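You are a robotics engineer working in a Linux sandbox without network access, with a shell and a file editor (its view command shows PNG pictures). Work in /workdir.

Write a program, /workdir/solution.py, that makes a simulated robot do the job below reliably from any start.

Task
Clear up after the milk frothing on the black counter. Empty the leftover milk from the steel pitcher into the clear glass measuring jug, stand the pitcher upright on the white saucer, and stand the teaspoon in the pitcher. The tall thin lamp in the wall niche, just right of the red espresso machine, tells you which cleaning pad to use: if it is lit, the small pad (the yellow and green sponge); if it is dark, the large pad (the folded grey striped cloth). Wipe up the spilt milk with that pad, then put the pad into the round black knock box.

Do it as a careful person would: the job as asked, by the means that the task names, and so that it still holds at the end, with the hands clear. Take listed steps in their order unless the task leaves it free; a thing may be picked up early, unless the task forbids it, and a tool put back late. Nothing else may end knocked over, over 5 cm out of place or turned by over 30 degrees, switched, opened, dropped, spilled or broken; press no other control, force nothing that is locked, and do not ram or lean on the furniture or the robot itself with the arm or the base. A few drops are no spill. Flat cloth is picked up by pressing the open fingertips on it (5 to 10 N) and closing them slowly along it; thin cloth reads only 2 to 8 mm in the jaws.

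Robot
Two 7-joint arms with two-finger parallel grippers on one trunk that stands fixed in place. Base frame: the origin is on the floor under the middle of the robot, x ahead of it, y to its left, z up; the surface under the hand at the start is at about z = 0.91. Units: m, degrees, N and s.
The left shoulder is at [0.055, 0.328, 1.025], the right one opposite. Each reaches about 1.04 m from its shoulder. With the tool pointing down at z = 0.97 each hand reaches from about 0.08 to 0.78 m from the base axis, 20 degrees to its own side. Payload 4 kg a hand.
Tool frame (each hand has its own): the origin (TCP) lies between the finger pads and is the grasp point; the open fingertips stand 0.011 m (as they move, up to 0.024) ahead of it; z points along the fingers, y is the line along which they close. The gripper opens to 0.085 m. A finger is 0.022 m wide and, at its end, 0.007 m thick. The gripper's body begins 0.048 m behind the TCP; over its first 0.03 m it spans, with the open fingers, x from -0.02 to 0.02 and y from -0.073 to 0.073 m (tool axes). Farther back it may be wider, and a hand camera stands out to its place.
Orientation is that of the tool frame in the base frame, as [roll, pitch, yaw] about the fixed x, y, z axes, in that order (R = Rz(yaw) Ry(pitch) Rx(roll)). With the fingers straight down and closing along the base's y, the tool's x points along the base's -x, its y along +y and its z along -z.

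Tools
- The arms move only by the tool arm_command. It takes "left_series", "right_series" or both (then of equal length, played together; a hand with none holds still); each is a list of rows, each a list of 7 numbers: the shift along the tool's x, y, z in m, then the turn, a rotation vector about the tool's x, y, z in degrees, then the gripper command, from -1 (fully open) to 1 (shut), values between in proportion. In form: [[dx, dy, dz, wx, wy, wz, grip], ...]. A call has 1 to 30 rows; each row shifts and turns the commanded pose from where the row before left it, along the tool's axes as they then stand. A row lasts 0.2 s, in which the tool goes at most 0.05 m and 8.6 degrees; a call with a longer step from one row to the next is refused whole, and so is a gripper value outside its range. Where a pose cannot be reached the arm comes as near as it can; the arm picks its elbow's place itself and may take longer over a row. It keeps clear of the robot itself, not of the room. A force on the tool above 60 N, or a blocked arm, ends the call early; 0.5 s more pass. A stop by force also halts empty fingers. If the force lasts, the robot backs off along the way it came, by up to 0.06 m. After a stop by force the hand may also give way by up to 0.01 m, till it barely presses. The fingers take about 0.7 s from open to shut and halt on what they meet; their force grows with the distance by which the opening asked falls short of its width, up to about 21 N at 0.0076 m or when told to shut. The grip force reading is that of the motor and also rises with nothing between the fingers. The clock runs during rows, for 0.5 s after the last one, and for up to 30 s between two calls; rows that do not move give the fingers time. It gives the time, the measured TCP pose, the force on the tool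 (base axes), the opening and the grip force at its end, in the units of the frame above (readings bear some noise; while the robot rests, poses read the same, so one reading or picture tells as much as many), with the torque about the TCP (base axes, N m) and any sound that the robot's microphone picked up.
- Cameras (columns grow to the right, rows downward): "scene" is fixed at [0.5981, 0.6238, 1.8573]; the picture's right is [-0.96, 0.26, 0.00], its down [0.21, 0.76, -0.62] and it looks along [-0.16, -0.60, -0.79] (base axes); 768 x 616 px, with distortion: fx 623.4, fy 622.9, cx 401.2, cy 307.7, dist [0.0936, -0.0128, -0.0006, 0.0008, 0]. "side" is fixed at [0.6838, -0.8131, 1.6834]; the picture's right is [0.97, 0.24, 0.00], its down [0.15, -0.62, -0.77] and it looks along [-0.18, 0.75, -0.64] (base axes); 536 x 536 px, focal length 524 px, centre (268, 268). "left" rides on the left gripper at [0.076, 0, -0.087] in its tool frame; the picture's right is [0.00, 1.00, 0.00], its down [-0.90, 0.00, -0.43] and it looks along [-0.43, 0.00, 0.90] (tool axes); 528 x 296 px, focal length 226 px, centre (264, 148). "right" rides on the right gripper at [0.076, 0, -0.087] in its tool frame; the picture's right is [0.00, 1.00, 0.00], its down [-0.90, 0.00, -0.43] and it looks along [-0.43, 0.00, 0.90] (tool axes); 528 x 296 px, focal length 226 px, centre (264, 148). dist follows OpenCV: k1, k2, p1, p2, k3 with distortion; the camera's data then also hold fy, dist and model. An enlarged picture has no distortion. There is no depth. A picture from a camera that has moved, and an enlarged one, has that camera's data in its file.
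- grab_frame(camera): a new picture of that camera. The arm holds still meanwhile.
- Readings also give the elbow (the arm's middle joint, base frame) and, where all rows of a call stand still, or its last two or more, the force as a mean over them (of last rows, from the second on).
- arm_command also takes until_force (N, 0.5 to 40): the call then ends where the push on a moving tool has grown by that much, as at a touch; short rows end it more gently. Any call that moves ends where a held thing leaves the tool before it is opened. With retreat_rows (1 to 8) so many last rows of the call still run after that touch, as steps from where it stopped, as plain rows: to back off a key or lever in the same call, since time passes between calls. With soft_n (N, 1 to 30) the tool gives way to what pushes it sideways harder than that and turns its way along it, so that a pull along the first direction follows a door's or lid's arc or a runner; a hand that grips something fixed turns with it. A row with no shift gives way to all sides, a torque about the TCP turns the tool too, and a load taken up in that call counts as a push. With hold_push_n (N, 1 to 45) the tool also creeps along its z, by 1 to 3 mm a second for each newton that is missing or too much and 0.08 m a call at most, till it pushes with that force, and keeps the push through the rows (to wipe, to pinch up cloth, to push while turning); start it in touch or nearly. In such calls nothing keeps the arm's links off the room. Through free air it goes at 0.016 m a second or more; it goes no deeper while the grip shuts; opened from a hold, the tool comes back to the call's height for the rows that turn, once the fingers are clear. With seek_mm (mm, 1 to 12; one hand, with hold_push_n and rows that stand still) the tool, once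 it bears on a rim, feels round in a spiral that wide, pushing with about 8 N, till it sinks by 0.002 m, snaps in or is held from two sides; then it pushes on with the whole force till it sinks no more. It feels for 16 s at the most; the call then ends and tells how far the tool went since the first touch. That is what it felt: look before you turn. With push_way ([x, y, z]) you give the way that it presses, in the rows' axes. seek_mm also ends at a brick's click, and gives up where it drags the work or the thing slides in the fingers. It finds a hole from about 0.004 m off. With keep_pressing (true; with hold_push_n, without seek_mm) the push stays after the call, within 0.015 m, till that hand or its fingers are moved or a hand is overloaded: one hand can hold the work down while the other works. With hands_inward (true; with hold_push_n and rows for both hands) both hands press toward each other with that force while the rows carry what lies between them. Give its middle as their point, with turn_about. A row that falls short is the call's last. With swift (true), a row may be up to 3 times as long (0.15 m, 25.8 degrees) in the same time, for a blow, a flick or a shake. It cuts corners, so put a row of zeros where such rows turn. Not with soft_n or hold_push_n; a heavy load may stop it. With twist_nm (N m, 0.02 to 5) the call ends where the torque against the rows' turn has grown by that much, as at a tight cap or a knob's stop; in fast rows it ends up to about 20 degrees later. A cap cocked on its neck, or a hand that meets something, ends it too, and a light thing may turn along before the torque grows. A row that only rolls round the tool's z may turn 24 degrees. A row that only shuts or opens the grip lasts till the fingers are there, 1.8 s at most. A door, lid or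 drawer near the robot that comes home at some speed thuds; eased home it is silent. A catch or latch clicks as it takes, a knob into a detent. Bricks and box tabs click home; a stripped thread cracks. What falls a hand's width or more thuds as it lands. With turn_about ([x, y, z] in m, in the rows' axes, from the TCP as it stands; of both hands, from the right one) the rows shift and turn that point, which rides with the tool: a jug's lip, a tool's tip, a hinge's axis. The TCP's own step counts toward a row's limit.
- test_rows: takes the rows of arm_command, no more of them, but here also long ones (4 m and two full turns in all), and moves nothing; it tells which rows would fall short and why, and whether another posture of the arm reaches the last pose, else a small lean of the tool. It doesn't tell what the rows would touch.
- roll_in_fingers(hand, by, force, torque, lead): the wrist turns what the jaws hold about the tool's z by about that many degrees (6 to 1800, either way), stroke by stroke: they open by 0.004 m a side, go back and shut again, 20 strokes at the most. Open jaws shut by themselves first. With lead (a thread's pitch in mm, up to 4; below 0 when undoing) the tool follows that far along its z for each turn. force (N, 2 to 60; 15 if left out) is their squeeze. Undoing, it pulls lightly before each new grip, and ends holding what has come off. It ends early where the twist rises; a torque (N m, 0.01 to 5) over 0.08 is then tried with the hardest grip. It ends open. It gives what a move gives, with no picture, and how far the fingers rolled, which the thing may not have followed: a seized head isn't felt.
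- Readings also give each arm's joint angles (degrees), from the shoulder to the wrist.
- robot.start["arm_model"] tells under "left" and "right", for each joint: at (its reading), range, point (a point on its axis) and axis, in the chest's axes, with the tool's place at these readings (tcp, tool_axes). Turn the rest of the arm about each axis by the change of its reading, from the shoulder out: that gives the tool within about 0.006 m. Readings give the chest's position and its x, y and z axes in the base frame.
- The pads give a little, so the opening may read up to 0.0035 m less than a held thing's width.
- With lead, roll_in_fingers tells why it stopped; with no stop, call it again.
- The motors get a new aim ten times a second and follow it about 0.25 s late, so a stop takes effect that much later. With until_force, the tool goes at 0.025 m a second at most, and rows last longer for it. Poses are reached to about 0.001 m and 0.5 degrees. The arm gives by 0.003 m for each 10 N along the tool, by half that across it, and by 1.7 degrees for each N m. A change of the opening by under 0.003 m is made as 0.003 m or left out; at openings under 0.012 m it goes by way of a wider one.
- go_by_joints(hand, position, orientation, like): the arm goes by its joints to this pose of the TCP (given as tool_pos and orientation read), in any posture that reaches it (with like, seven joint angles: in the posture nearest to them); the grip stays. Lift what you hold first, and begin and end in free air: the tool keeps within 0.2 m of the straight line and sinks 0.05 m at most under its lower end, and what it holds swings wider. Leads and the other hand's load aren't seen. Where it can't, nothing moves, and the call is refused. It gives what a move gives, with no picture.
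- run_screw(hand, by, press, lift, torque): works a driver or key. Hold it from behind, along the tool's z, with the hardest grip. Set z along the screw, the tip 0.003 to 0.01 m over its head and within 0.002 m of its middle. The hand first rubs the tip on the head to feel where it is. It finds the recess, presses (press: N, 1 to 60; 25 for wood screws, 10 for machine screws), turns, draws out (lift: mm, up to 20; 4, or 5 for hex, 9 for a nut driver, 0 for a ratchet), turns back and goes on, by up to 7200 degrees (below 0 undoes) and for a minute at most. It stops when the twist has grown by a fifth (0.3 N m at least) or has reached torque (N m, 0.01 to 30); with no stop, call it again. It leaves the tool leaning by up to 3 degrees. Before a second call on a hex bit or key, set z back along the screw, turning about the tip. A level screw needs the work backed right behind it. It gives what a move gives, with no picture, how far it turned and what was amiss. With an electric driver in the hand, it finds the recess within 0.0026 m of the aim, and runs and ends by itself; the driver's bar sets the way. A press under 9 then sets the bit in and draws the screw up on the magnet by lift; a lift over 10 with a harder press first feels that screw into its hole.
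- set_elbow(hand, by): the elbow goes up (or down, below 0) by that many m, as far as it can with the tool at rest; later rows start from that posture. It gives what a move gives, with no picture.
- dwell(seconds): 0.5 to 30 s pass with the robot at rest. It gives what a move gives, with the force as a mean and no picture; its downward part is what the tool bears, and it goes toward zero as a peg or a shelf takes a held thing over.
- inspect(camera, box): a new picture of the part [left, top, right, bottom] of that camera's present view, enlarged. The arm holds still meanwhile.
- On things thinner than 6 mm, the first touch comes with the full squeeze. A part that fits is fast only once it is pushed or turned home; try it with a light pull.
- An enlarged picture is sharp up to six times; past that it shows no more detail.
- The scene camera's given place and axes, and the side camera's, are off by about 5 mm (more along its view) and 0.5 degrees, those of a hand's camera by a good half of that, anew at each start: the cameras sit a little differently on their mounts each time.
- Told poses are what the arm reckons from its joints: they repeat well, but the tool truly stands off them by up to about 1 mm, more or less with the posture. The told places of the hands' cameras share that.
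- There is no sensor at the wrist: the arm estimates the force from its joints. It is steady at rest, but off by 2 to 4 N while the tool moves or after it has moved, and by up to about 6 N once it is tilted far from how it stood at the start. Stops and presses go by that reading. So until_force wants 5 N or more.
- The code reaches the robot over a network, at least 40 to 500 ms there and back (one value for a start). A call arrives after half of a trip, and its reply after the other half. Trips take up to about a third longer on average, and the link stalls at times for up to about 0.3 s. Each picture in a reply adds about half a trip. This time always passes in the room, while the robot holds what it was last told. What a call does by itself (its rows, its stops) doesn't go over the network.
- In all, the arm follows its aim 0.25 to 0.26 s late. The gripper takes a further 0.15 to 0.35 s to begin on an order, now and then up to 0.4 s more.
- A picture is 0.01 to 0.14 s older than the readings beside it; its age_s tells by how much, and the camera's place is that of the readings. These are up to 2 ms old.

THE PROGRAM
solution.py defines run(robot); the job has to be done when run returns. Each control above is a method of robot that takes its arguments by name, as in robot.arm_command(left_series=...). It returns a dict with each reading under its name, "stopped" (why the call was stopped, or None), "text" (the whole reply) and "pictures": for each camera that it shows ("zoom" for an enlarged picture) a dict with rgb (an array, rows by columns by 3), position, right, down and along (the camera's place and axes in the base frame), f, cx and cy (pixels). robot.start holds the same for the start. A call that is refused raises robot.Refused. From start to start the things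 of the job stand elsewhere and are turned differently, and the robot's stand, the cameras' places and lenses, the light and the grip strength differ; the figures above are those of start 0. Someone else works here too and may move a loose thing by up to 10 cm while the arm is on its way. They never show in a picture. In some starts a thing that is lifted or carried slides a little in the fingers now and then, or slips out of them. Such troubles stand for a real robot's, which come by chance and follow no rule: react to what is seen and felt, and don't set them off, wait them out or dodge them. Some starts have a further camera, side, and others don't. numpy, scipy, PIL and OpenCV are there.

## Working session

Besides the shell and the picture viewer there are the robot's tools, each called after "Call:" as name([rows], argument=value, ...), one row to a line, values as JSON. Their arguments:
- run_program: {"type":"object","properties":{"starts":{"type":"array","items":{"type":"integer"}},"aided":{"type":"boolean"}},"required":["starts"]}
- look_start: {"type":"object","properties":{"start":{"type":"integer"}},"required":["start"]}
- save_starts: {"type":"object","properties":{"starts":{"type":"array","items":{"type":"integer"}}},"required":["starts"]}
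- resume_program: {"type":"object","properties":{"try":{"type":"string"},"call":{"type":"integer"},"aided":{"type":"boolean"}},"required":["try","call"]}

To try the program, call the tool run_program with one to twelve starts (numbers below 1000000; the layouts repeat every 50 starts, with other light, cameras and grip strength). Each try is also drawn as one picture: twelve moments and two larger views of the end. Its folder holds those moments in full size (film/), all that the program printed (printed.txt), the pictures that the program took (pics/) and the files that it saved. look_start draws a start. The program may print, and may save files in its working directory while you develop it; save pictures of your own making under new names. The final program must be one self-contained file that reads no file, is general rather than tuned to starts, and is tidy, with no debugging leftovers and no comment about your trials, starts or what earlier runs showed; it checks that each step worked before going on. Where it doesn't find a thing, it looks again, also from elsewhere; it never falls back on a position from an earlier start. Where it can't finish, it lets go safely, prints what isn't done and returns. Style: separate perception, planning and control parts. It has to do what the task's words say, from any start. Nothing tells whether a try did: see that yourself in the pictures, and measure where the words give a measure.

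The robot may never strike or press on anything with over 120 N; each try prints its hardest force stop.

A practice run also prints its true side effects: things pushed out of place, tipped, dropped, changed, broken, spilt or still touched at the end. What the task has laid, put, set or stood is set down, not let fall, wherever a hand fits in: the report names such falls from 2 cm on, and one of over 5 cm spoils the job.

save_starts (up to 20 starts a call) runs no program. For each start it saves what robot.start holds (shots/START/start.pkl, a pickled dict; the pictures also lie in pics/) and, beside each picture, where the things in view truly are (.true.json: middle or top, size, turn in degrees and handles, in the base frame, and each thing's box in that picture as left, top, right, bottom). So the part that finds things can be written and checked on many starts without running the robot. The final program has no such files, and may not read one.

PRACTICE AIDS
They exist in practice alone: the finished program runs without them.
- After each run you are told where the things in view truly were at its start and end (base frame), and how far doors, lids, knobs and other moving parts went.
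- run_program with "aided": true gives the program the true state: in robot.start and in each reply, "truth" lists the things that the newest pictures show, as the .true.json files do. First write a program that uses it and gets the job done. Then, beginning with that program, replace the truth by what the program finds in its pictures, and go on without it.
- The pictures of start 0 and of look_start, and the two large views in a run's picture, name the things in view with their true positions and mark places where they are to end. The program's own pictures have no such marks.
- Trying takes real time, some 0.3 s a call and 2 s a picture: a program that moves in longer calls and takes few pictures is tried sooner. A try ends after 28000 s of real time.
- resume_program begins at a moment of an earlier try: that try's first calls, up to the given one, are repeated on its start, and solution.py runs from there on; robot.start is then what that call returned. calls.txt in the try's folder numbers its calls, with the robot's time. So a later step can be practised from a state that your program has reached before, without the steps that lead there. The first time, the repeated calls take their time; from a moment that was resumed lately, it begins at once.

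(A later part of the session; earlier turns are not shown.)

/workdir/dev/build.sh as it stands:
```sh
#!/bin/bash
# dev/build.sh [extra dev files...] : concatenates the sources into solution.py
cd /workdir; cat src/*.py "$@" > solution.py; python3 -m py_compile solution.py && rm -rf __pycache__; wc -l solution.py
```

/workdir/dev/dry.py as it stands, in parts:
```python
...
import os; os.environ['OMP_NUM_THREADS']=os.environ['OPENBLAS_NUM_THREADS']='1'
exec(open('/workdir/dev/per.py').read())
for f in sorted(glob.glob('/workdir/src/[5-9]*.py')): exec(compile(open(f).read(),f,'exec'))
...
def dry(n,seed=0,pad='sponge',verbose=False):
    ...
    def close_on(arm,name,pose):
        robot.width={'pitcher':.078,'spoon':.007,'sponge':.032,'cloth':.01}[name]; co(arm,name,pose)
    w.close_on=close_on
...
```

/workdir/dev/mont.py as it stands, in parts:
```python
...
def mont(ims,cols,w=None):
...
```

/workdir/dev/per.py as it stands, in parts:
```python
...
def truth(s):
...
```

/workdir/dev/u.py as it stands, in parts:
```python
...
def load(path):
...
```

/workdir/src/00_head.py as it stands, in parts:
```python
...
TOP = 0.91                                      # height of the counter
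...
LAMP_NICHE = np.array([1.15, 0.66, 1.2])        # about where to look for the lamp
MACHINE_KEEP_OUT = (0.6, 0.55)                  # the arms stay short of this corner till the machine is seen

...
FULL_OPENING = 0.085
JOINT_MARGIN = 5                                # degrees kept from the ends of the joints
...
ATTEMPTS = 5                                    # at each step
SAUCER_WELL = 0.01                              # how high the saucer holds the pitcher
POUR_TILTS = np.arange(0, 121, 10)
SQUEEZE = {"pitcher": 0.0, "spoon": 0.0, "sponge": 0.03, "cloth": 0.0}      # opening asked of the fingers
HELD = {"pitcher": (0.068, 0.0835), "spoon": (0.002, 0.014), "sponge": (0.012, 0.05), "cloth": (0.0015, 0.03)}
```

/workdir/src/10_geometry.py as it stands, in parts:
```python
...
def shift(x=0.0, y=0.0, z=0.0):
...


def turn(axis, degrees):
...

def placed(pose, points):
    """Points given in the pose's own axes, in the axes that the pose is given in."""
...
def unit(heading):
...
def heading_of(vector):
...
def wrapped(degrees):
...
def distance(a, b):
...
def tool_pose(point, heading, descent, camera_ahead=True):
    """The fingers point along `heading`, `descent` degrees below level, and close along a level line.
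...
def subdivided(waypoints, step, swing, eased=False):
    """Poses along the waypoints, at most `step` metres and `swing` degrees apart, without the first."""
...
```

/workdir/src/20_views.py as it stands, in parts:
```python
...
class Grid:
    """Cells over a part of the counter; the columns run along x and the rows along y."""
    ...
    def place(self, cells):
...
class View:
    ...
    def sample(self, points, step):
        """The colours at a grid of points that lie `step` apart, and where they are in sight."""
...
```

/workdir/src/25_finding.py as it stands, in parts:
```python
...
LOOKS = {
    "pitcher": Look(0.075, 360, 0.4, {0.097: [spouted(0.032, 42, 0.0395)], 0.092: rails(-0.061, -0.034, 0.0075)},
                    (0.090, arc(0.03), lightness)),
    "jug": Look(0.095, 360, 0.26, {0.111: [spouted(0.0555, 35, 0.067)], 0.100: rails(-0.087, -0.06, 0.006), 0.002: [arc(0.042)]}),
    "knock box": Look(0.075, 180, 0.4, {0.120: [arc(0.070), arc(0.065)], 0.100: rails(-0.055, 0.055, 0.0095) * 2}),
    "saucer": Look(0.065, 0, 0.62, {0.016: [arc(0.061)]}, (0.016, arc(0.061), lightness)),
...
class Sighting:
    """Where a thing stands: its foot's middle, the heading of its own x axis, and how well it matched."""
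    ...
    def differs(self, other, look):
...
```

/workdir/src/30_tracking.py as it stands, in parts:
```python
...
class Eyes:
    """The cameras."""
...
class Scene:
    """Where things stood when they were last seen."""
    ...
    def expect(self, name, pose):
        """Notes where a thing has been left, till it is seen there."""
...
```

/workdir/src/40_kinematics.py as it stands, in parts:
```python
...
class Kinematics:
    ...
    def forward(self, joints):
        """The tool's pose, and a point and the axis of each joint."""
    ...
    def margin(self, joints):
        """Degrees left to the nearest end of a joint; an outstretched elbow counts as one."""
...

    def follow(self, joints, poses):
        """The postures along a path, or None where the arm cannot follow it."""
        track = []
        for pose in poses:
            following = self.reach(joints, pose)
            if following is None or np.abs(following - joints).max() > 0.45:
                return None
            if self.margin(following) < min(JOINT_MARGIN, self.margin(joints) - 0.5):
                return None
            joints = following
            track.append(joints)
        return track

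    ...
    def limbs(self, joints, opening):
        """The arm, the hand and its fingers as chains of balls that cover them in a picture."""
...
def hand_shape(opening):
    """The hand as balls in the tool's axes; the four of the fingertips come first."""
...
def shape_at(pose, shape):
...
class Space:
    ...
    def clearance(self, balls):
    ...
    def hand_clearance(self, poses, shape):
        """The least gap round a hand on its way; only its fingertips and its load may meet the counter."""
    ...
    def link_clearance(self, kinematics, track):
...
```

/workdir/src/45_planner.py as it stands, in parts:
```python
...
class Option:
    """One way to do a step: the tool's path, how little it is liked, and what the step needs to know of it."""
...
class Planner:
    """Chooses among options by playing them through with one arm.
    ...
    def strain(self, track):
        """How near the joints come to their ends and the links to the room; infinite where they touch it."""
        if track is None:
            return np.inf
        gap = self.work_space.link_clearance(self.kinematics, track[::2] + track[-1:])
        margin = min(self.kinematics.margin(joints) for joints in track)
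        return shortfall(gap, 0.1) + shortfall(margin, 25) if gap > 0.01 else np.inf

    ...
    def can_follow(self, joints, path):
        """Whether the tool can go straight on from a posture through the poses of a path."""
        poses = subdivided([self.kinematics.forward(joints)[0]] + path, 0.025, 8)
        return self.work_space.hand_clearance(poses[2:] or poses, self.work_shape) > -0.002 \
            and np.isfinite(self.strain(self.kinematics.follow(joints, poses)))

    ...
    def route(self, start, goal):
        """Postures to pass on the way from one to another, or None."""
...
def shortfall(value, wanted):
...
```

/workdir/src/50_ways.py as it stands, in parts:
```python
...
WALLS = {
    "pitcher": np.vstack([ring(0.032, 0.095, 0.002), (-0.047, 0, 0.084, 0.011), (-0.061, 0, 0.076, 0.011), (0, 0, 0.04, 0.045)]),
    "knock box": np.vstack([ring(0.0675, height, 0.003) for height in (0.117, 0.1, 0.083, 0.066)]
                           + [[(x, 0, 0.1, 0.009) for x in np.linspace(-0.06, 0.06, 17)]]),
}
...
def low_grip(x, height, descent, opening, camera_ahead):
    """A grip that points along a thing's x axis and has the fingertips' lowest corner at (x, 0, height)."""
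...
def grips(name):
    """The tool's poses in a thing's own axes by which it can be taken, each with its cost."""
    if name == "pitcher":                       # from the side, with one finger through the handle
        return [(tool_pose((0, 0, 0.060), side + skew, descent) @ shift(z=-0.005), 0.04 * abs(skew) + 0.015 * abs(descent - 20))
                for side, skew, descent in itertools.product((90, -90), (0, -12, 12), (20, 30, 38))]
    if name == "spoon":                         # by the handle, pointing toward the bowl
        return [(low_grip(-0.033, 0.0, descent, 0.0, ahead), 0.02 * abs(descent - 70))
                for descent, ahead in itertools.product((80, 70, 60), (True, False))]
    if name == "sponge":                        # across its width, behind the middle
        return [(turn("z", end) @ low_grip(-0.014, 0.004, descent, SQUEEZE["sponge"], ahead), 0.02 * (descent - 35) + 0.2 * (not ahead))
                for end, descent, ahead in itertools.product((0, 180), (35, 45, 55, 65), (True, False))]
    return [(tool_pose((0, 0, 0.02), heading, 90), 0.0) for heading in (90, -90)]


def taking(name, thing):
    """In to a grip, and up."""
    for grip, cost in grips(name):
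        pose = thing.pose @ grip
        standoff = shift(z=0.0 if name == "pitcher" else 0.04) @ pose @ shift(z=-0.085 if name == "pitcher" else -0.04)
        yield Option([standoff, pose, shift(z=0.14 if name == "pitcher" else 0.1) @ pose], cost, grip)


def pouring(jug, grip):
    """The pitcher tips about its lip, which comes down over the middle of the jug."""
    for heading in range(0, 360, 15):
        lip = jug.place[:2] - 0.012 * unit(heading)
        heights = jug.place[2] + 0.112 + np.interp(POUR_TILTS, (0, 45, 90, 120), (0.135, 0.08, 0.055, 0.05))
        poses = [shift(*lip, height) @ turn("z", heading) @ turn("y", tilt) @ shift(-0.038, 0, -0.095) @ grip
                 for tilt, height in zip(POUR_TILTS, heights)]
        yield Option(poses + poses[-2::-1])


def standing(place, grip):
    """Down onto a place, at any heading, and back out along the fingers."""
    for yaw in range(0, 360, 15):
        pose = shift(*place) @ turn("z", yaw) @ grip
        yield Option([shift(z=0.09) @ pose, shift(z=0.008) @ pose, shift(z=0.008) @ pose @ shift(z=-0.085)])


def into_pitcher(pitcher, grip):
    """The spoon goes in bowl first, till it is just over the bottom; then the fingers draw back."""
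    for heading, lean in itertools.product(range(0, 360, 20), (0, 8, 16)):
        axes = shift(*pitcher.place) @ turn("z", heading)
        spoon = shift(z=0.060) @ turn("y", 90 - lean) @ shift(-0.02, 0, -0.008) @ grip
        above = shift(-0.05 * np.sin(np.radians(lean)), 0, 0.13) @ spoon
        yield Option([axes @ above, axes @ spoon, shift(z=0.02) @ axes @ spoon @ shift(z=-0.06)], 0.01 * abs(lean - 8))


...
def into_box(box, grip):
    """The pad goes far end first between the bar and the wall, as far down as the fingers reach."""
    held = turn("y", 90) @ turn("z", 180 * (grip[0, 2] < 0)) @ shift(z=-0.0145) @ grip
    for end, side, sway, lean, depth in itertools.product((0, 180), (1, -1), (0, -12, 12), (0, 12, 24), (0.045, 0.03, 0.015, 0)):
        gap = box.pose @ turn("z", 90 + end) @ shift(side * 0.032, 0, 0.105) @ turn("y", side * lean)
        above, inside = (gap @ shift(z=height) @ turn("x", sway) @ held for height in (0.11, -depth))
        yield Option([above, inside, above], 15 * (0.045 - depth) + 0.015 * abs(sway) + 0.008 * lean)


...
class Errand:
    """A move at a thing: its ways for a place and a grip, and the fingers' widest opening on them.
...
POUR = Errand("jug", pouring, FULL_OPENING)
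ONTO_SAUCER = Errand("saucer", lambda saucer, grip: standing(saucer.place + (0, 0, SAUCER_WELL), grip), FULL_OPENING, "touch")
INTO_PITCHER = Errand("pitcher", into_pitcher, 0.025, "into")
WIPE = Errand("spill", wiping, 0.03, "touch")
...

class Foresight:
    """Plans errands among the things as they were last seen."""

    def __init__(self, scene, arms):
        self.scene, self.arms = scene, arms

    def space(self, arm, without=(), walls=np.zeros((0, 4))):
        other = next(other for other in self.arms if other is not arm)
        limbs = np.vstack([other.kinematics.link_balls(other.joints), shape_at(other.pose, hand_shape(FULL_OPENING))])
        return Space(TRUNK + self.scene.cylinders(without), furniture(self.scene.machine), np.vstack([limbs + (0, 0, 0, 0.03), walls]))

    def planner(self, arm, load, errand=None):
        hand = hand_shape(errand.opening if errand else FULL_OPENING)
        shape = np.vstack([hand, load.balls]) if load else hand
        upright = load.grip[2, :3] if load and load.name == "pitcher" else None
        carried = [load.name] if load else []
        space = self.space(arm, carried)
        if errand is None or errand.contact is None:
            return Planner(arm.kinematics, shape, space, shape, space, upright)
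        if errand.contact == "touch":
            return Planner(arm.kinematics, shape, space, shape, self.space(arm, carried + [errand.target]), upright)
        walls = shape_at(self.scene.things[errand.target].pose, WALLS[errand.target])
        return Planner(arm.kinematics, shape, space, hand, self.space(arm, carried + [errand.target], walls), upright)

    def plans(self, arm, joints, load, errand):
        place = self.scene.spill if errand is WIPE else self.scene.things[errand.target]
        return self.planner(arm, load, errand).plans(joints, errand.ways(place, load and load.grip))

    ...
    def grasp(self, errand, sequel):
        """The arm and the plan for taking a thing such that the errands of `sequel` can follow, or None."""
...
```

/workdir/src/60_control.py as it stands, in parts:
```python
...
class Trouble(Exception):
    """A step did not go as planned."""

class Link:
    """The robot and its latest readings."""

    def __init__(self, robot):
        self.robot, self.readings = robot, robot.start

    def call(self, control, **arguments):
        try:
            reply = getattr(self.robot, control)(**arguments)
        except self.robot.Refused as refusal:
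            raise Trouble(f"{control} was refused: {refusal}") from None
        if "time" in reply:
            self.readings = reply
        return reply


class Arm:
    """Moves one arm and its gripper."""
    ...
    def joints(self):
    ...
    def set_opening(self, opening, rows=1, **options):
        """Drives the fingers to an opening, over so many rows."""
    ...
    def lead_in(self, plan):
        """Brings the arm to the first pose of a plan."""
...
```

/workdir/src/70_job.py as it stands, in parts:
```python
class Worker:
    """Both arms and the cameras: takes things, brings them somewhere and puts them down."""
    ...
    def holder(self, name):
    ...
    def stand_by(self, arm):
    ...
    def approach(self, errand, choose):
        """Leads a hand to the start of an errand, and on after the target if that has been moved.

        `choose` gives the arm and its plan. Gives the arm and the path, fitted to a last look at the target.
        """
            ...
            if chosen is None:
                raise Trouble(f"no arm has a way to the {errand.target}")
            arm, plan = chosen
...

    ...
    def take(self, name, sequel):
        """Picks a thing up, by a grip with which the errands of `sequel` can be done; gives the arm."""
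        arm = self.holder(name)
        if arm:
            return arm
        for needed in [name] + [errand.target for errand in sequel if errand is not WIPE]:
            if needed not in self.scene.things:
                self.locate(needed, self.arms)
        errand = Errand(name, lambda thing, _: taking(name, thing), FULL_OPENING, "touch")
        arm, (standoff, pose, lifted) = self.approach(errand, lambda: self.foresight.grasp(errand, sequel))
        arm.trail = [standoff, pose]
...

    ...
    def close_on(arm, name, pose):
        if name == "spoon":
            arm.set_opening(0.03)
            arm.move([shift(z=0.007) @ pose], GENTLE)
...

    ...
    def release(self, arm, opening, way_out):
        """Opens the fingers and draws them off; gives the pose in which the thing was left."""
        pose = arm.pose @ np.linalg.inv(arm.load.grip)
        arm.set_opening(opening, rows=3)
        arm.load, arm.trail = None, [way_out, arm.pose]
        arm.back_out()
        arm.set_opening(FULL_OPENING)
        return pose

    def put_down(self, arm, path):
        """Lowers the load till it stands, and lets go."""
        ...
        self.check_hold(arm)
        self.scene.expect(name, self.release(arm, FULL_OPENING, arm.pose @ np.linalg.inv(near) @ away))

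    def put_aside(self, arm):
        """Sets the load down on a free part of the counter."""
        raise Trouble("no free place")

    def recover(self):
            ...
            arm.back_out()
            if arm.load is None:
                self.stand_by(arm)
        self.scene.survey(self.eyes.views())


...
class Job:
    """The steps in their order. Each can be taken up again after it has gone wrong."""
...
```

```bash
cd /workdir; cat > /tmp/t9.py <<'EOF'
exec(open('/workdir/dev/dry.py').read().split("if __name__")[0])
W=WALLS['knock box']
def gap(pose,opening):
    b=shape_at(pose,hand_shape(opening)); d=np.linalg.norm(b[:,None,:3]-W[:,:3],axis=-1)-W[:,3]-b[:,3:]
    i,j=np.unravel_index(d.argmin(),d.shape); return d.min(),i,j
for opening in (.03,.07):
 for x in (-.014,-.022):
  for d in (25,35,45,55,65):
    grip=low_grip(x,.004,d,.03,True); held=turn('y',90)@shift(z=-.0145)@grip; row=[]
    for side in (-1,1):
      for lean in (0,12,24):
        for depth in np.arange(.06,-.03,-.003):
            p=turn('z',90)@shift(side*.032,0,.105)@turn('y',side*lean)@shift(z=-depth)@held
            if gap(p,opening)[0]>.003: break
        p=turn('z',90)@shift(side*.032,0,.105)@turn('y',side*lean)@shift(z=-depth-.003)@held
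        g=gap(p,opening); row.append('%4.0f(b%d%s)'%(depth*1000,g[1]//2,'bar' if g[2]>=196 else 'rim'))
    print(opening,x,d,*row)
EOF
python3 /tmp/t9.py; cat runs/014_start0/printed.txt | cut -c1-300; ls runs/014_start0 runs/014_start0/pics runs/013_start0/pics
```

```text
0.03 -0.014 25   27(b1bar)   30(b1bar)   33(b1bar)   18(b2rim)    9(b1rim)   -3(b1rim)
0.03 -0.014 35   18(b1bar)   21(b1bar)   27(b1bar)   12(b2rim)   -0(b1rim)   -9(b1rim)
0.03 -0.014 45   12(b1bar)   15(b1bar)   21(b1bar)    3(b1rim)   -6(b1rim)  -15(b1rim)
0.03 -0.014 55    6(b1bar)    9(b1bar)   15(b1bar)   -6(b1rim)  -12(b1rim)  -21(b1rim)
0.03 -0.014 65   -0(b2bar)    6(b1bar)    9(b1bar)  -12(b2rim)  -18(b1rim)  -27(b1rim)
0.03 -0.022 25   33(b1bar)   39(b1bar)   39(b1bar)   27(b2rim)   18(b1rim)    6(b1rim)
0.03 -0.022 35   27(b1bar)   30(b1bar)   33(b1bar)   18(b2rim)    9(b1rim)   -3(b1rim)
0.03 -0.022 45   18(b1bar)   24(b1bar)   27(b1bar)    9(b1rim)   -0(b1rim)   -9(b1rim)
0.03 -0.022 55   12(b1bar)   18(b1bar)   24(b1bar)    3(b1rim)   -6(b1rim)  -15(b1rim)
0.03 -0.022 65    6(b1bar)   12(b1bar)   18(b1bar)   -3(b2rim)  -12(b1rim)  -18(b1rim)
0.07 -0.014 25   27(b1bar)   33(b1bar)   36(b2rim)    3(b0rim)   -3(b0rim)   -9(b0rim)
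0.07 -0.014 35   21(b1bar)   24(b1bar)   30(b1bar)   -0(b0rim)   -6(b0rim)  -12(b0rim)
0.07 -0.014 45   12(b1bar)   18(b1bar)   24(b1bar)   -6(b0rim)  -12(b0rim)  -18(b0rim)
0.07 -0.014 55    6(b1bar)   12(b1bar)   18(b1bar)   -9(b0rim)  -15(b0rim)  -21(b0rim)
0.07 -0.014 65   -3(b2rim)    6(b1bar)   12(b1bar)  -12(b1rim)  -18(b0rim)  -24(b0rim)
0.07 -0.022 25   36(b1bar)   42(b1bar)   45(b2rim)   12(b0rim)    6(b0rim)   -0(b0rim)
0.07 -0.022 35   27(b1bar)   33(b1bar)   36(b0bar)    6(b0rim)   -0(b0rim)   -6(b0rim)
0.07 -0.022 45   21(b1bar)   27(b1bar)   30(b1bar)    3(b0rim)   -3(b0rim)   -9(b0rim)
0.07 -0.022 55   15(b1bar)   21(b1bar)   24(b1bar)   -0(b0rim)   -6(b0rim)  -12(b0rim)
0.07 -0.022 65    3(b2rim)   12(b1bar)   18(b1bar)   -6(b1rim)   -9(b0rim)  -15(b0rim)
resume keys ['stopped', 'text', 'time', 'chest position', 'chest axes', 'truth', 'pictures', 'arm_model'] []
plan 0.4257860908890042 (113.0, 1, -15) [array([ -8.,  29.,   0.,  61., -27.,  69., -96.])]
{'name': 'sponge', 'centre': [0.712, 0.274, 1.086], 'corners': [[0.728, 0.236, 1.114], [0.737, 0.317, 1.063], [0.681, 0.301, 1.05], [0.699, 0.234, 1.114]], 'top_z': 1.132}
False
 t 57.9 left [0.7151, 0.2886, 1.0671] F [1.0, 1.5, 5.1] open 0.0056 3.6  
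{'name': 'sponge', 'centre': [0.712, 0.278, 1.027], 'corners': [[0.745, 0.248, 1.051], [0.726, 0.324, 1.0], [0.673, 0.3, 1.018], [0.708, 0.233, 1.052]], 'top_z': 1.066}
 t 60.4 left [0.7159, 0.2891, 1.0685] F [1.2, 1.1, 4.4] open 0.0707 0.1  
 t 62.3 left [0.6982, 0.2795, 1.127] F [0.2, 1.2, 0.0] open 0.0707 0.0  
{'name': 'sponge', 'centre': [0.67, 0.235, 1.075], 'corners': [[0.705, 0.241, 1.043], [0.657, 0.281, 1.047], [0.636, 0.234, 1.097], [0.684, 0.19, 1.104]], 'top_z': 1.123}
runs/013_start0/pics:
022_zoom.json
022_zoom.png
024_zoom.json
024_zoom.png
031_zoom.json
031_zoom.png
037_zoom.json
037_zoom.png

runs/014_start0:
calls.txt
film
film.png
pics
printed.txt
solution.py

runs/014_start0/pics:
024_zoom.json
024_zoom.png
025_left.json
025_left.png
027_zoom.json
027_zoom.png
031_zoom.json
031_zoom.png
032_left.json
032_left.png
```

```bash
cd /workdir; python3 - <<'EOF'
p='/workdir/src/50_ways.py'; s=open(p).read()
i=s.index('def taking('); j=s.index('def pouring(')
s=s[:i]+'''def makeshift_grips(name):
    """Grips from above, which serve only to move a thing to a handier place."""
    if name == "pitcher":                       # by the neck, clear of spout and handle
        return [(tool_pose((0, 0, 0.087), end + skew, descent, ahead), 0.005 * (abs(skew) + abs(descent - 75)))
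                for end, skew, descent, ahead in itertools.product((0, 180), (0, -35, 35), (55, 70, 90), (True, False))]
    x, height = (-0.033, 0.0) if name == "spoon" else (-0.01, 0.004)
    return [(low_grip(x + 0.02 * (descent > 90), height, descent, SQUEEZE[name], ahead), 0.01 * abs(descent - 85))
            for descent, ahead in itertools.product((45, 60, 75, 90, 105, 120, 135), (True, False))]


def taking(name, choice, thing, _):
    """In to one of a choice of grips, and up."""
    rise, back, lift = (0.0, 0.085, 0.14) if name == "pitcher" else (0.06, 0.04, 0.11)
    for grip, cost in choice:
        pose = thing.pose @ grip
        yield Option([shift(z=rise) @ pose @ shift(z=-back), pose, shift(z=lift) @ pose], cost, grip)


'''+s[j:]
i=s.index('def standing('); j=s.index('def into_pitcher(')
s=s[:i]+'''def standing(spots, grip):
    """Down onto one of some spots, and back out along the fingers."""
    for spot in spots:
        near = shift(z=0.008) @ spot.pose @ grip
        yield Option([shift(z=0.1) @ near, near, near @ shift(z=-0.085)])


def onto_saucer(saucer, grip):
    return standing([Sighting(saucer.place + (0, 0, SAUCER_WELL), yaw, 0.0) for yaw in range(0, 360, 15)], grip)


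'''+s[j:]
s=s.replace('''Errand("saucer", lambda saucer, grip: standing(saucer.place + (0, 0, SAUCER_WELL), grip), FULL_OPENING, "touch")''','''Errand("saucer", onto_saucer, FULL_OPENING, "touch")''')
s=s.replace('''(0, 12, 24), (0.045, 0.03, 0.015, 0))''','''(0, 12, 24), np.arange(0, 0.05, 0.008))''')
s=s.replace('''

class Foresight:''','''

def fetching(name, choice):
    return Errand(name, functools.partial(taking, name, choice), SPREAD[name], "touch")


class Foresight:''')
s=s.replace('''        shape = np.vstack([hand, load.balls]) if load else hand
''','''        shape = np.vstack([hand, load.balls]) if load else hand_shape(FULL_OPENING)
''').replace('''            return Planner(arm.kinematics, shape, space, shape, self.space(arm, carried + [errand.target]), upright)
''','''            return Planner(arm.kinematics, shape, space, shape if load else hand, self.space(arm, carried + [errand.target]), upright)
''').replace("self.scene.spill if errand is WIPE else self.scene.things[errand.target]","self.scene.spill if errand is WIPE else self.scene.things.get(errand.target)")
s=s.rstrip('\n')+'''

    def aside(self, arm, name, sequel):
        """The errand of setting a thing down on the open counter, where it can well be taken for `sequel`."""
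        errand, spots, scene = fetching(name, grips(name)), [], copy.copy(self.scene)
        for spot in self.free_spots(arm, name):
            scene.things = {**self.scene.things, name: spot}
            if all(spot.differs(other, LOOKS[name]) for other in spots) and Foresight(scene, self.arms).grasp(errand, sequel):
                spots.append(spot)
                if len(spots) == 4:
                    break
        return Errand(None, lambda _, grip: standing(spots, grip), FULL_OPENING)

    def free_spots(self, arm, name):
        """Spots with room round them, the handiest for an arm first."""
        space, shoulder, spots = self.space(arm, [name]), arm.kinematics.shoulder, []
        pointing = heading_of(grips(name)[0][0][:2, 2]) if name != "cloth" else 0
        edge = self.scene.machine[0] - COUNTER_FRONT
        for x, y in itertools.product(np.arange(edge + 0.1, edge + 0.46, 0.05), np.arange(-0.55, 0.46, 0.05)):
            reach = distance((x, y), shoulder)
            room = space.clearance(np.array([(x, y, TOP, LOOKS[name].size)]))
            for slant in (0, 180, -40, 40, 140, 220) if room > 0.02 else ():
                yaw = heading_of(np.array((x, y)) - shoulder[:2]) - pointing + slant
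                cost = abs(reach - 0.55) + 0.2 * shortfall(room, 0.1) + 0.001 * abs(wrapped(2 * slant)) / 2
                spots.append((cost + 0.3 * distance((x, y), arm.pose[:2, 3]), Sighting(np.array([x, y, TOP]), yaw, 0.0)))
        return [spot for _, spot in sorted(spots, key=lambda entry: entry[0])[:60]]


'''
open(p,'w').write(s)

p='/workdir/src/00_head.py'; s=open(p).read()
s=s.replace('''SQUEEZE = ''','''SPREAD = {"pitcher": 0.085, "spoon": 0.03, "sponge": 0.085, "cloth": 0.085}     # the fingers' opening before a grip
SQUEEZE = ''').replace('''MACHINE_KEEP_OUT''','''COUNTER_FRONT = 0.39                            # from the machine's corner back to the counter's edge
MACHINE_KEEP_OUT''')
open(p,'w').write(s)

p='/workdir/src/60_control.py'; s=open(p).read()
s=s.replace('''class Link:''','''class NoWay(Trouble):
    """No motion was found for a step."""


class Link:''')
open(p,'w').write(s)

p='/workdir/src/70_job.py'; s=open(p).read()
s=s.replace('raise Trouble(f"no arm has a way to the {errand.target}")','raise NoWay(f"no arm has a way to the {errand.target}")')
s=s.replace('''        """Picks a thing up, by a grip with which the errands of `sequel` can be done; gives the arm."""
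        arm = self.holder(name)
        if arm:
            return arm
''','''        """Takes a thing such that the errands of `sequel` can be done, if need be from a handier place; gives the arm."""
        arm = self.holder(name)
        if arm:
            return arm
''').replace('''        errand = Errand(name, lambda thing, _: taking(name, thing), FULL_OPENING, "touch")
''','''        try:
            return self.pick_up(fetching(name, grips(name)), sequel)
        except NoWay:
            arm = min(self.arms, key=lambda arm: distance(arm.kinematics.shoulder, self.scene.things[name].place))
            aside = self.foresight.aside(arm, name, sequel)
            self.put_aside(self.pick_up(fetching(name, makeshift_grips(name)), [aside]), aside)
            return self.pick_up(fetching(name, grips(name)), sequel)

    def pick_up(self, errand, sequel):
        name = errand.target
''').replace('''    def put_aside(self, arm):
        """Sets the load down on a free part of the counter."""
        raise Trouble("no free place")
''','''    def put_aside(self, arm, aside):
        """Sets the load down on a free part of the counter."""
        plan = next(self.foresight.plans(arm, arm.joints, arm.load, aside), None)
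        if plan is None:
            raise NoWay(f"there is no free place for the {arm.load.name}")
        arm.lead_in(plan)
        self.put_down(arm, plan.option.path)
''').replace('''            if arm.load is None:
                self.stand_by(arm)
''','''            if arm.load:
                self.put_aside(arm, self.foresight.aside(arm, arm.load.name, []))
            self.stand_by(arm)
''').replace('arm.set_opening(0.03)','arm.set_opening(SPREAD[name])')
open(p,'w').write(s)
p='/workdir/dev/dry.py'; s=open(p).read()
s=s.replace("robot.width={'pitcher':.078,","robot.width={'pitcher':.078,")
open(p,'w').write(s)
p='/workdir/src/00_head.py'; s=open(p).read()
s=s.replace('"pitcher": (0.068, 0.0835)','"pitcher": (0.055, 0.0835)')
open(p,'w').write(s)
EOF
cat > dev/dry2.sh <<'EOF'
#!/bin/bash
# dev/dry2.sh LO HI SEED : two halves in parallel, one line a start
cd /workdir; m=$(( ($1+$2)/2 ))
timeout 570 python3 dev/dry.py "range($1,$m)" $3 > /tmp/a.txt 2>&1 &
timeout 570 python3 dev/dry.py "range($m,$2)" $3 > /tmp/b.txt 2>&1; wait
cat /tmp/a.txt /tmp/b.txt | grep -v "^Not done" | sed -e ':a' -e 'N;$!ba' -e 's/All done.\n *//g' | cut -c1-220
EOF
chmod +x dev/dry2.sh; dev/dry2.sh 0 40 0
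```

```text
0 0: stand_spoon: the hand does not get to the pitcher
    cpu 2 sim 103 r1.2/1[0.8] r0.4/1 r0.5/1 r0.5/2 r0.7/2 r0.4/1 r0.4/1 r0.4/1
1 0: cpu 5 sim 166 r1.6/1[0.8] r0.5/1 r0.5/2 r0.3/2 r0.6/2 l0.9/1[0.4] l0.3/1 l0.9/2[0.4]
2 0: cpu 7 sim 181 r0.7/1[0.1] r0.6/2 r0.5/1 r0.7/4 r0.7/2 l1.1/1[0.4] l0.2/1 l0.8/2[0.4]
3 0: cpu 8 sim 185 r0.8/3 r0.5/1 r0.4/2 r0.7/6 r0.7/2 l1.4/1[0.6] l0.3/1 l1.3/2[0.6]
4 0: cpu 6 sim 175 r0.8/2[0.1] r0.5/1 r0.4/2 r0.7/4 r0.7/2 l0.9/1[0.2] l0.4/1 l1.5/2[0.9]
5 0: cpu 22 sim 171 r0.7/1 r0.6/2 r0.3/2 r0.4/2 r0.8/2 r0.7/1[0.4] r0.6/1 r2.6/2[0.8]
6 0: cpu 7 sim 167 r0.8/2 r0.6/2 r0.4/1 r0.3/1 r0.7/2 l0.7/1[0.2] l0.5/1 l1.0/2[0.4]
7 0: cpu 15 sim 175 r1.4/1[0.8] r0.5/1 r0.5/2 r0.4/2 r0.7/2 l1.3/1[0.6] l0.5/1 l2.9/1[0.8]
8 0: empty_pitcher: no arm has a way to the pitcher
    cpu 4 sim 40 r0.3/1 r0.2/1
9 0: cpu 11 sim 201 r0.3/1 r0.2/1 r1.6/1[0.8] r0.5/1 r0.5/2 r0.5/2 r0.8/2 l0.5/1 l0.3/1 l1.5/2[0.3]
10 0: cpu 10 sim 210 r0.8/2 r0.6/2 r0.5/2 r0.7/2[0.2] r0.1/1 r0.7/1[0.2] r0.9/2 l1.3/1[0.6] l0.5/1 l1.2/2[0.7]
11 0: cpu 7 sim 174 r0.5/2 r0.4/1 r0.4/2 r0.7/3[0.2] r0.5/2 l1.1/2[0.2] l0.6/2 l1.0/2[0.4]
12 0: cpu 12 sim 183 r0.7/2 r1.0/2 r0.3/2 r0.7/4 r0.8/2 l1.0/1[0.4] l0.3/1 l1.1/2[0.4]
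13 0: cpu 8 sim 166 r0.8/1[0.1] r0.5/2 r0.5/2 r0.5/2[0.2] r0.5/2 l0.6/1[0.2] l0.2/1 l1.4/2[0.4]
14 0: cpu 10 sim 206 r0.5/1 r0.6/2 r0.6/2 r0.5/2 r0.1/1 r0.7/1[0.2] r1.0/2 l1.3/1[0.4] l0.6/1 l2.0/2[1.0]
15 0: cpu 7 sim 184 r1.3/1[0.8] r0.7/2 r0.5/2 r0.4/2 r0.7/2 l0.8/1[0.2] l0.3/1 l1.5/1[0.4]
16 0: cpu 10 sim 173 r1.4/1[0.3] r1.1/2 r0.6/2 r0.5/1 r0.7/2 l0.6/1[0.2] l0.6/1 l1.2/2[0.4]
17 0: cpu 7 sim 182 l1.6/2 l0.5/1 l0.6/2 l0.8/2[0.2] l0.9/2 l1.1/1[0.6] l0.6/1 l1.4/2[0.5]
18 0: cpu 5 sim 178 r1.2/3 r0.4/2 r0.5/1 r0.9/4 r0.7/2 l0.5/1 l0.3/1 l0.9/2[0.3]
19 0: cpu 5 sim 201 r0.9/3 r0.5/1 r1.7/1 r0.6/2 r0.8/2 r0.9/1[0.4] r0.4/1 r1.6/4[0.7]
20 0: cpu 6 sim 171 r0.9/1[0.1] r0.8/1 r0.4/1 r0.7/3 r0.6/2 l1.3/1[0.6] l0.4/1 l1.1/2[0.7]
21 0: cpu 4 sim 181 r2.1/2[0.8] r0.6/1 r0.5/2 r0.5/2 r0.7/2 l0.6/1[0.2] l0.4/1 l1.4/2[0.4]
22 0: cpu 9 sim 161 r0.6/1[0.1] r0.6/2 r0.4/2 r0.5/2 r0.8/2 l0.7/1[0.4] l0.3/1 l2.3/2[0.9]
23 0: cpu 10 sim 186 r0.5/1 r0.6/2 r0.6/1 r0.6/3 r0.7/2 l0.7/1 l0.9/4 l1.2/2[0.3]
24 0: cpu 13 sim 197 r0.3/1 r0.3/1 r1.5/2[0.8] r0.4/1 r0.3/2 r0.3/2 r0.7/2 l0.8/2 l0.4/1 l1.1/2[0.3]
25 0: cpu 11 sim 188 r0.4/1 r0.2/1 r1.7/2[0.8] r0.5/1 r0.5/2 r0.3/2 r0.7/2 l0.5/1 l0.3/1 l0.9/2[0.3]
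26 0: cpu 10 sim 188 r0.6/1[0.1] r0.5/2 r0.6/1 r0.6/3 r0.7/2 l0.9/1[0.4] l0.4/1 l1.4/2[0.4]
27 0: cpu 7 sim 167 r0.8/2 r0.6/2 r0.4/1 r0.3/1 r0.8/2 l0.5/1 l0.4/1 l1.0/2[0.3]
28 0: cpu 8 sim 181 r0.5/1 r0.5/2 r0.6/2 r0.7/3 r0.6/2 l1.0/1[0.6] l0.4/1 l1.5/3[0.7]
29 0: cpu 9 sim 169 l0.9/3[0.1] l0.6/1 l0.3/2 r0.6/1 r0.7/2 l1.2/1[0.4] l0.4/1 l1.1/2[0.7]
30 0: cpu 7 sim 176 r0.6/2 r0.6/1 r0.6/2 r0.5/3 r0.7/2 l0.8/1 l0.4/1 l0.8/2[0.3]
31 0: cpu 21 sim 218 r0.3/1 r0.2/1 r1.2/3 r0.5/1 r0.5/2 r0.7/4 r0.7/2 l0.5/1 l0.4/2 l1.6/2[0.7]
32 0: cpu 8 sim 179 r0.9/2[0.1] r0.6/2 r0.4/2 r0.4/2 r0.7/2 l0.9/1[0.2] l0.3/1 l1.0/2[0.4]
33 0: cpu 10 sim 167 r0.9/2[0.1] r0.6/1 r0.6/2 r0.4/1 r0.8/2 l0.8/1[0.4] l0.3/1 l1.2/2[0.7]
34 0: cpu 8 sim 174 r1.8/3[0.5] r0.5/1 r0.5/1 r0.7/2[0.2] r0.4/2 l0.9/1[0.4] l0.4/1 l1.2/2[0.7]
35 0: cpu 7 sim 167 r1.4/2[0.8] r0.6/1 r0.4/2 r0.6/3 r0.7/2 l0.9/1[0.4] l0.3/1 l0.9/2[0.4]
36 0: cpu 6 sim 185 r1.6/3[0.6] r0.5/2 r0.5/2 r0.7/2[0.2] r0.8/2 l0.8/1[0.4] l0.6/1 l1.1/2[0.7]
37 0: cpu 10 sim 185 r0.5/1 r0.6/3 r0.4/1 r0.9/2[0.2] r1.0/2 l0.8/2[0.2] l0.6/1 l1.3/3[0.4]
38 0: cpu 11 sim 199 r0.3/1 r0.3/1 r1.6/2[0.8] r0.5/1 r0.6/3 r0.3/2 r0.7/2 l0.5/1 l0.4/1 l0.8/3[0.3]
39 0: cpu 8 sim 176 r1.6/2[0.3] r1.1/1 r0.6/2 r0.6/3 r0.8/2 l0.5/1 l0.5/1 l0.8/2[0.3]
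```

```bash
cd /workdir; python3 - <<'EOF'
p='/workdir/src/40_kinematics.py'; s=open(p).read()
s=s.replace('def follow(self, joints, poses):','def follow(self, joints, poses, margin=JOINT_MARGIN):').replace('< min(JOINT_MARGIN, self.margin(joints) - 0.5)','< min(margin, self.margin(joints) - 0.5)')
open(p,'w').write(s)
p='/workdir/src/45_planner.py'; s=open(p).read()
s=s.replace('np.isfinite(self.strain(self.kinematics.follow(joints, poses)))','np.isfinite(self.strain(self.kinematics.follow(joints, poses, margin=1.5)))')
open(p,'w').write(s)
p='/workdir/src/70_job.py'; s=open(p).read()
s=s.replace('''        """Opens the fingers and draws them off; gives the pose in which the thing was left."""
        pose = arm.pose @ np.linalg.inv(arm.load.grip)
''','''        """Opens the fingers and draws them off."""
''').replace('''        arm.set_opening(FULL_OPENING)
        return pose
''','''        arm.set_opening(FULL_OPENING)
''').replace('''        self.scene.expect(name, self.release(arm, FULL_OPENING, arm.pose @ np.linalg.inv(near) @ away))
''','''        self.scene.expect(name, shift(z=-0.008) @ near @ np.linalg.inv(arm.load.grip))
        self.release(arm, FULL_OPENING, arm.pose @ np.linalg.inv(near) @ away)
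''')
open(p,'w').write(s)
EOF
python3 dev/dry.py "[0,8]"; ls runs/011_start4/pics | head -30; python3 - <<'EOF'
import sys; sys.path.insert(0,'/workdir/dev')
from u import *
import glob
exec(open('/workdir/dev/per.py').read())
D=pickle.load(open('/tmp/D.pkl','rb')); ims=[]
for s,(V0,V1,Z,m) in D.items():
    T=truth(s)['pitcher']; 
    for k in Z:
        if k.endswith('pitcher'):
            v=Z[k]; d=np.r_[T[:2],.96]-v.pose[:3,3]; a=abs(wrapped(2*(heading_of(d)-T[2]-90)))/2; el=np.degrees(np.arctan2(-d[2],np.hypot(*d[:2])))
            if a<15 and el<50:
                g=Grid((-.09,-.01),(.06,.12),.0003); P=np.r_[T[:2],TOP]+g.x[...,None]*np.r_[unit(T[2]),0]+g.y[...,None]*np.array([0,0,1])
                im=(v.sample(P,.0003)[0][::-1,:,::-1]**.6*255).astype('u1').copy()
                for x in range(-90,61,10): cv2.line(im,(int((x+90)/.3),0),(int((x+90)/.3),8 if x%50 else 20),(0,255,255))
                for z in range(0,121,10): cv2.line(im,(0,int((120-z)/.3)),(8 if z%50 else 20,int((120-z)/.3)),(0,255,255))
                cv2.putText(im,f'{s} {k[:5]} az{a:.0f} el{el:.0f}',(30,420),0,.5,(0,255,255)); ims.append(im)
print(len(ims)); cv2.imwrite('/workdir/dev/m.png',mont(ims[:3],3))
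EOF
```

```text
0 0: All done.
    cpu 6 sim 194 r1.2/1[0.8] r0.4/1 r0.5/1 r0.5/2 r0.6/2 l0.7/1[0.2] l0.3/1 l1.5/3[0.4]
8 0: empty_pitcher: the hand does not get to the jug
Not done: empty the pitcher into the jug; stand the pitcher on the saucer; stand the teaspoon in the pitcher; wipe up the spilt milk; put the pad into the knock box
    cpu 5 sim 60 r0.3/1 r0.2/1 r2.0/2[0.8] r0.7/2 r0.4/1 r0.4/1 r0.4/1
000_left.json
000_left.png
000_right.json
000_right.png
000_scene.json
000_scene.png
000_side.json
000_side.png
009_right.json
009_right.png
011_right.json
011_right.png
018_right.json
018_right.png
023_zoom.json
023_zoom.png
024_right.json
024_right.png
027_zoom.json
027_zoom.png
028_right.json
028_right.png
032_zoom.json
032_zoom.png
033_right.json
033_right.png
037_zoom.json
037_zoom.png
038_right.json
038_right.png
2
```

View /workdir/dev/m.png

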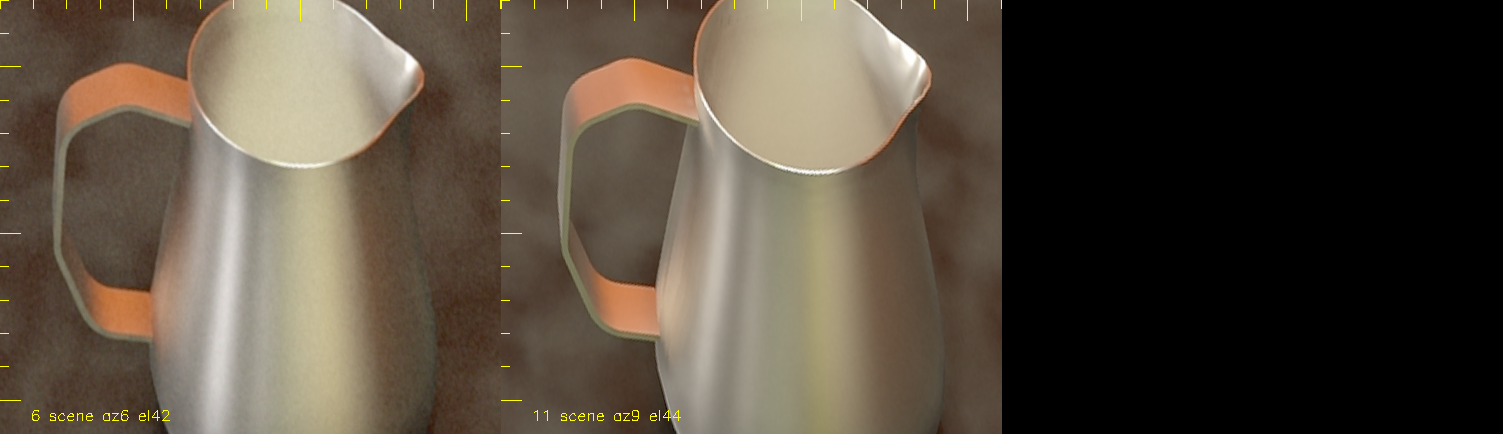

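```bash
cd /workdir; python3 - <<'EOF'
p='/workdir/src/50_ways.py'; s=open(p).read()
s=s.replace('''[(tool_pose((0, 0, 0.060), side + skew, descent) @ shift(z=-0.005), 0.04 * abs(skew) + 0.015 * abs(descent - 20))''','''[(tool_pose((0, 0, 0.062), side + skew, descent) @ shift(z=-0.002), 0.04 * abs(skew) + 0.015 * (descent - 20))''')
open(p,'w').write(s)
EOF
cat > /tmp/t10.py <<'EOF'
exec(open('/workdir/dev/dry.py').read().split("if __name__")[0])
cf=Planner.can_follow
def can_follow(self,joints,path):
    r=cf(self,joints,path)
    if not r:
        poses=subdivided([self.kinematics.forward(joints)[0]]+path,.025,8); print('FAIL',self.work_space.hand_clearance(poses[2:],self.work_shape),np.degrees(joints).round())
        q=joints
        for p in poses:
            q2=self.kinematics.reach(q,p)
            if q2 is None: print('none'); break
            print(np.degrees(q2).round(),round(self.kinematics.margin(q2)),round(self.work_space.link_clearance(self.kinematics,[q2]),3)); q=q2
        raise SystemExit
    return r
Planner.can_follow=can_follow; ATTEMPTS=1
dry(8,verbose=True)
EOF
python3 /tmp/t10.py
```

```text
8 0: left 0.303917039004639 [array([ 79., -12.,  30.,  89.,  49.,  86., 110.])]
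left 0.47894939305384154 [array([ 19., -14.,  14.,  87.,   7.,  84.,  79.]), array([-37., -18.,   0.,  85., -34.,  83.,  47.])]
right 0.4648875049067199 [array([-37., -18.,   0.,  85., -34.,  83.,  47.])]
right 0.25753164082628416 [array([-5.,  9.,  0., 95., 19., 83., 71.])]
right 0.16488676267105876 [array([-15.,  25.,   0.,  67.,  20.,  92.,  78.])]
right 1.9532464928528708 [array([-30.,  -4., -18., 115., -42.,  16.,  64.]), array([-39.,  -4., -30., 140., -80., -22.,  58.])]
right 0.5543290660874807 [array([   7.,   18.,  -30.,   96., -114.,  -47.,   96.])]
right 0.3493311867121387 [array([  12.,   15.,  -13.,   80., -127.,  -65.,  105.]), array([  13.,   27.,    0.,   85., -122.,  -61.,   83.])]
right 0.8427053809366248 [array([ 27.,  26.,   3.,  87., -88., -16.,  61.]), array([ 32.,  23.,   3.,  79., -56.,  27.,  53.]), array([30., 33.,  0., 63.,  4., 93., 21.])]
right 0.9125826059289688 [array([ -5.,  12.,  -0.,  88., -51.,  69.,  76.]), array([-32.,  16.,   0., 107., -95.,  49., 120.])]
right 0.417966925914303 [array([-37., -18.,   0.,  85., -34.,  83.,  47.])]
left 0.9131130376981309 [array([57., 32.,  0., 83., 48., 72., 71.])]
left 0.48532184540400175 [array([ 47.,  14., -30., 117.,  64.,  59.,  64.])]
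left 0.9579488452162924 [array([ 19.,  -1., -14., 100.,  31.,  46.,  26.]), array([ -2.,  12.,   0.,  91.,  11.,  33., -15.])]
left 0.30566121390919504 [array([-22., -16.,  -1.,  88., -14.,  61.,  19.]), array([-37., -18.,   0.,  85., -34.,  83.,  47.])]
All done.
    cpu 10 sim 195 r0.3/1 r0.2/1 r2.0/2[0.8] r0.6/1 r0.3/2 r0.8/3[0.2] r0.9/2 l0.9/1[0.4] l0.5/1 l1.0/2[0.4]
```

```bash
cd /workdir; python3 - <<'EOF'
p='/workdir/src/45_planner.py'; s=open(p).read()
s=s.replace('''        """How near the joints come to their ends and the links to the room; infinite where they touch it."""''','''        """How near the joints come to their ends, the wrist to straight and the links to the room."""''')
s=s.replace('''        return shortfall(gap, 0.1) + shortfall(margin, 25) if gap > 0.01 else np.inf''','''        bend = np.degrees(min(abs(joints[5]) for joints in track))
        return shortfall(gap, 0.1) + shortfall(margin, 25) + shortfall(bend, 25) if gap > 0.01 else np.inf''')
open(p,'w').write(s)
EOF
cat > dev/debug.py <<'EOF'


# ---- dev only
import time as _time, traceback as _tb, pickle as _pickle
_LOG = open('log.txt', 'w'); _T0 = _time.time(); _N = [0]; _TR = {}; _JOB = []; _DUMP = []
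_NAMES = {'pitcher': 'milk pitcher', 'jug': 'measuring jug', 'spoon': 'teaspoon', 'cloth': 'bar cloth'}
def _log(*a): print(*a, file=_LOG, flush=True)
_call = Link.call
def _logged(self, control, **kw):
    _N[0] += 1
    r = _call(self, control, **kw)
    for x in r.get('truth') or []: _TR[x['name']] = x
    if control in ('grab_frame', 'inspect'):
        return r
    h = kw.get('hand') or ('left' if 'left_series' in kw else 'right')
    extra = {k: v for k, v in kw.items() if k in ('until_force', 'hold_push_n')}
    n = len(kw.get(h + '_series', []))
    dq = np.round(np.array(r[h + '_joint angles']) - kw['like']).astype(int).tolist() if 'like' in kw else ''
    _log('#%d %.0f/%.0f' % (_N[0], r['time'], _time.time() - _T0), control[:3], h[0], n or '', extra or '', r[h + '_tool_pos'], 'F', r[h + '_force'], 'o', r[h + '_opening'], r[h + '_grasp_force'], dq,
         (r['stopped'] or '')[:150], [l for l in r['text'].split('\n') if 'sound' in l or 'heard' in l] or '')
    return r
Link.call = _logged
def _true(name):
    t = _TR.get(_NAMES.get(name, name))
    if t is None: return None
    if 'corners' in t and name in ('sponge', 'cloth'):
        C = np.array(t['corners']); a, b = C[1] - C[0], C[2] - C[1]
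        return np.r_[C[:, :2].mean(0), heading_of(a if np.hypot(*a[:2]) > np.hypot(*b[:2]) else b)]
    yaw = t.get('yaw', 0)
    return np.r_[np.array(t['centre'][:2]) + {'pitcher': .0165, 'jug': .0205}.get(name, 0) * unit(yaw), yaw + 90 * (name == 'knock box')]
def _err(name, s):
    t = _true(name); p = LOOKS[name].period or 1e-9
    e = '' if t is None else ' err %.0f %.0f %.0f' % (*(1000 * (s.place[:2] - t[:2])), (s.yaw - t[2] + p / 2) % p - p / 2)
    return '%s %.3f %.3f %.0f s%.2f%s' % (name, *s.place[:2], s.yaw, s.score, e)
_sight = Scene.sight
def _s(self, name):
    n = _N[0]; r = _sight(self, name); _log('  SIGHT #%d-%d' % (n + 1, _N[0]), _err(name, r) if r else name + ' NONE'); return r
Scene.sight = _s
_survey = Scene.survey
def _sv(self, views):
    old = dict(self.things); _survey(self, views)
    for k, v in self.things.items():
        if old.get(k) is not v: _log('  SURVEY', _err(k, v))
Scene.survey = _sv
_li = Arm.lead_in
def _l(self, plan):
    p = plan.option.path[min(1, len(plan.option.path) - 1)]
    _log('  PLAN', self.side, 'cost %.2f/%.2f' % (plan.cost, plan.option.cost), 'hd %.0f dsc %.0f cam %.1f' % (heading_of(p[:2, 2]), -np.degrees(np.arcsin(p[2, 2])), p[2, 0]), p[:3, 3].round(3), np.degrees(plan.route[-1]).round().astype(int)); _li(self, plan)
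Arm.lead_in = _l
_ch = Worker.check_hold
def _c(self, arm):
    t = _TR.get(_NAMES.get(arm.load.name, arm.load.name))
    if t:
        want = arm.pose @ np.linalg.inv(arm.load.grip)
        _log('  HOLD', arm.load.name, 'centre in own axes', (1000 * placed(np.linalg.inv(want), t['centre'])).round(), {k: v for k, v in t.items() if k not in ('name', 'centre', 'box', 'size', 'handles')} if arm.load.name != 'sponge' else (1000 * placed(np.linalg.inv(want), t['corners'])).round().astype(int).tolist())
    _ch(self, arm)
Worker.check_hold = _c
_at = Job.attempt
def _a(self, step):
    _log('STEP', step.__name__, '#%d' % _N[0]); _JOB[:] = [self]; return _at(self, step)
Job.attempt = _a
_ti = Trouble.__init__
def _t(self, *a): _log('TROUBLE', *a); _ti(self, *a)
Trouble.__init__ = _t
_vo = Eyes.view_of
def _v(self, camera, picture):
    v = _vo(self, camera, picture)
    _DUMP.append(dict(n=_N[0], camera=camera, mount=self.mounts[camera], limbs=[l for a in self.arms for l in a.limbs()], picture={k: x for k, x in picture.items() if k != 'rgb'},
                      arms={a.side: (a.pose, a.opening, a.load and (a.load.name, a.load.grip)) for a in self.arms}, truth=dict(_TR),
                      things={k: (s.place, s.yaw) for k, s in _JOB[0].scene.things.items()} if _JOB else {}, spill=_JOB[0].scene.spill if _JOB else None))
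    return v
Eyes.view_of = _v
_run = run
def run(robot):
    try: _run(robot)
    finally: _pickle.dump(_DUMP, open('views.pkl', 'wb')); _log('END')
EOF
dev/build.sh dev/debug.py
```

```text
1655 solution.py
```

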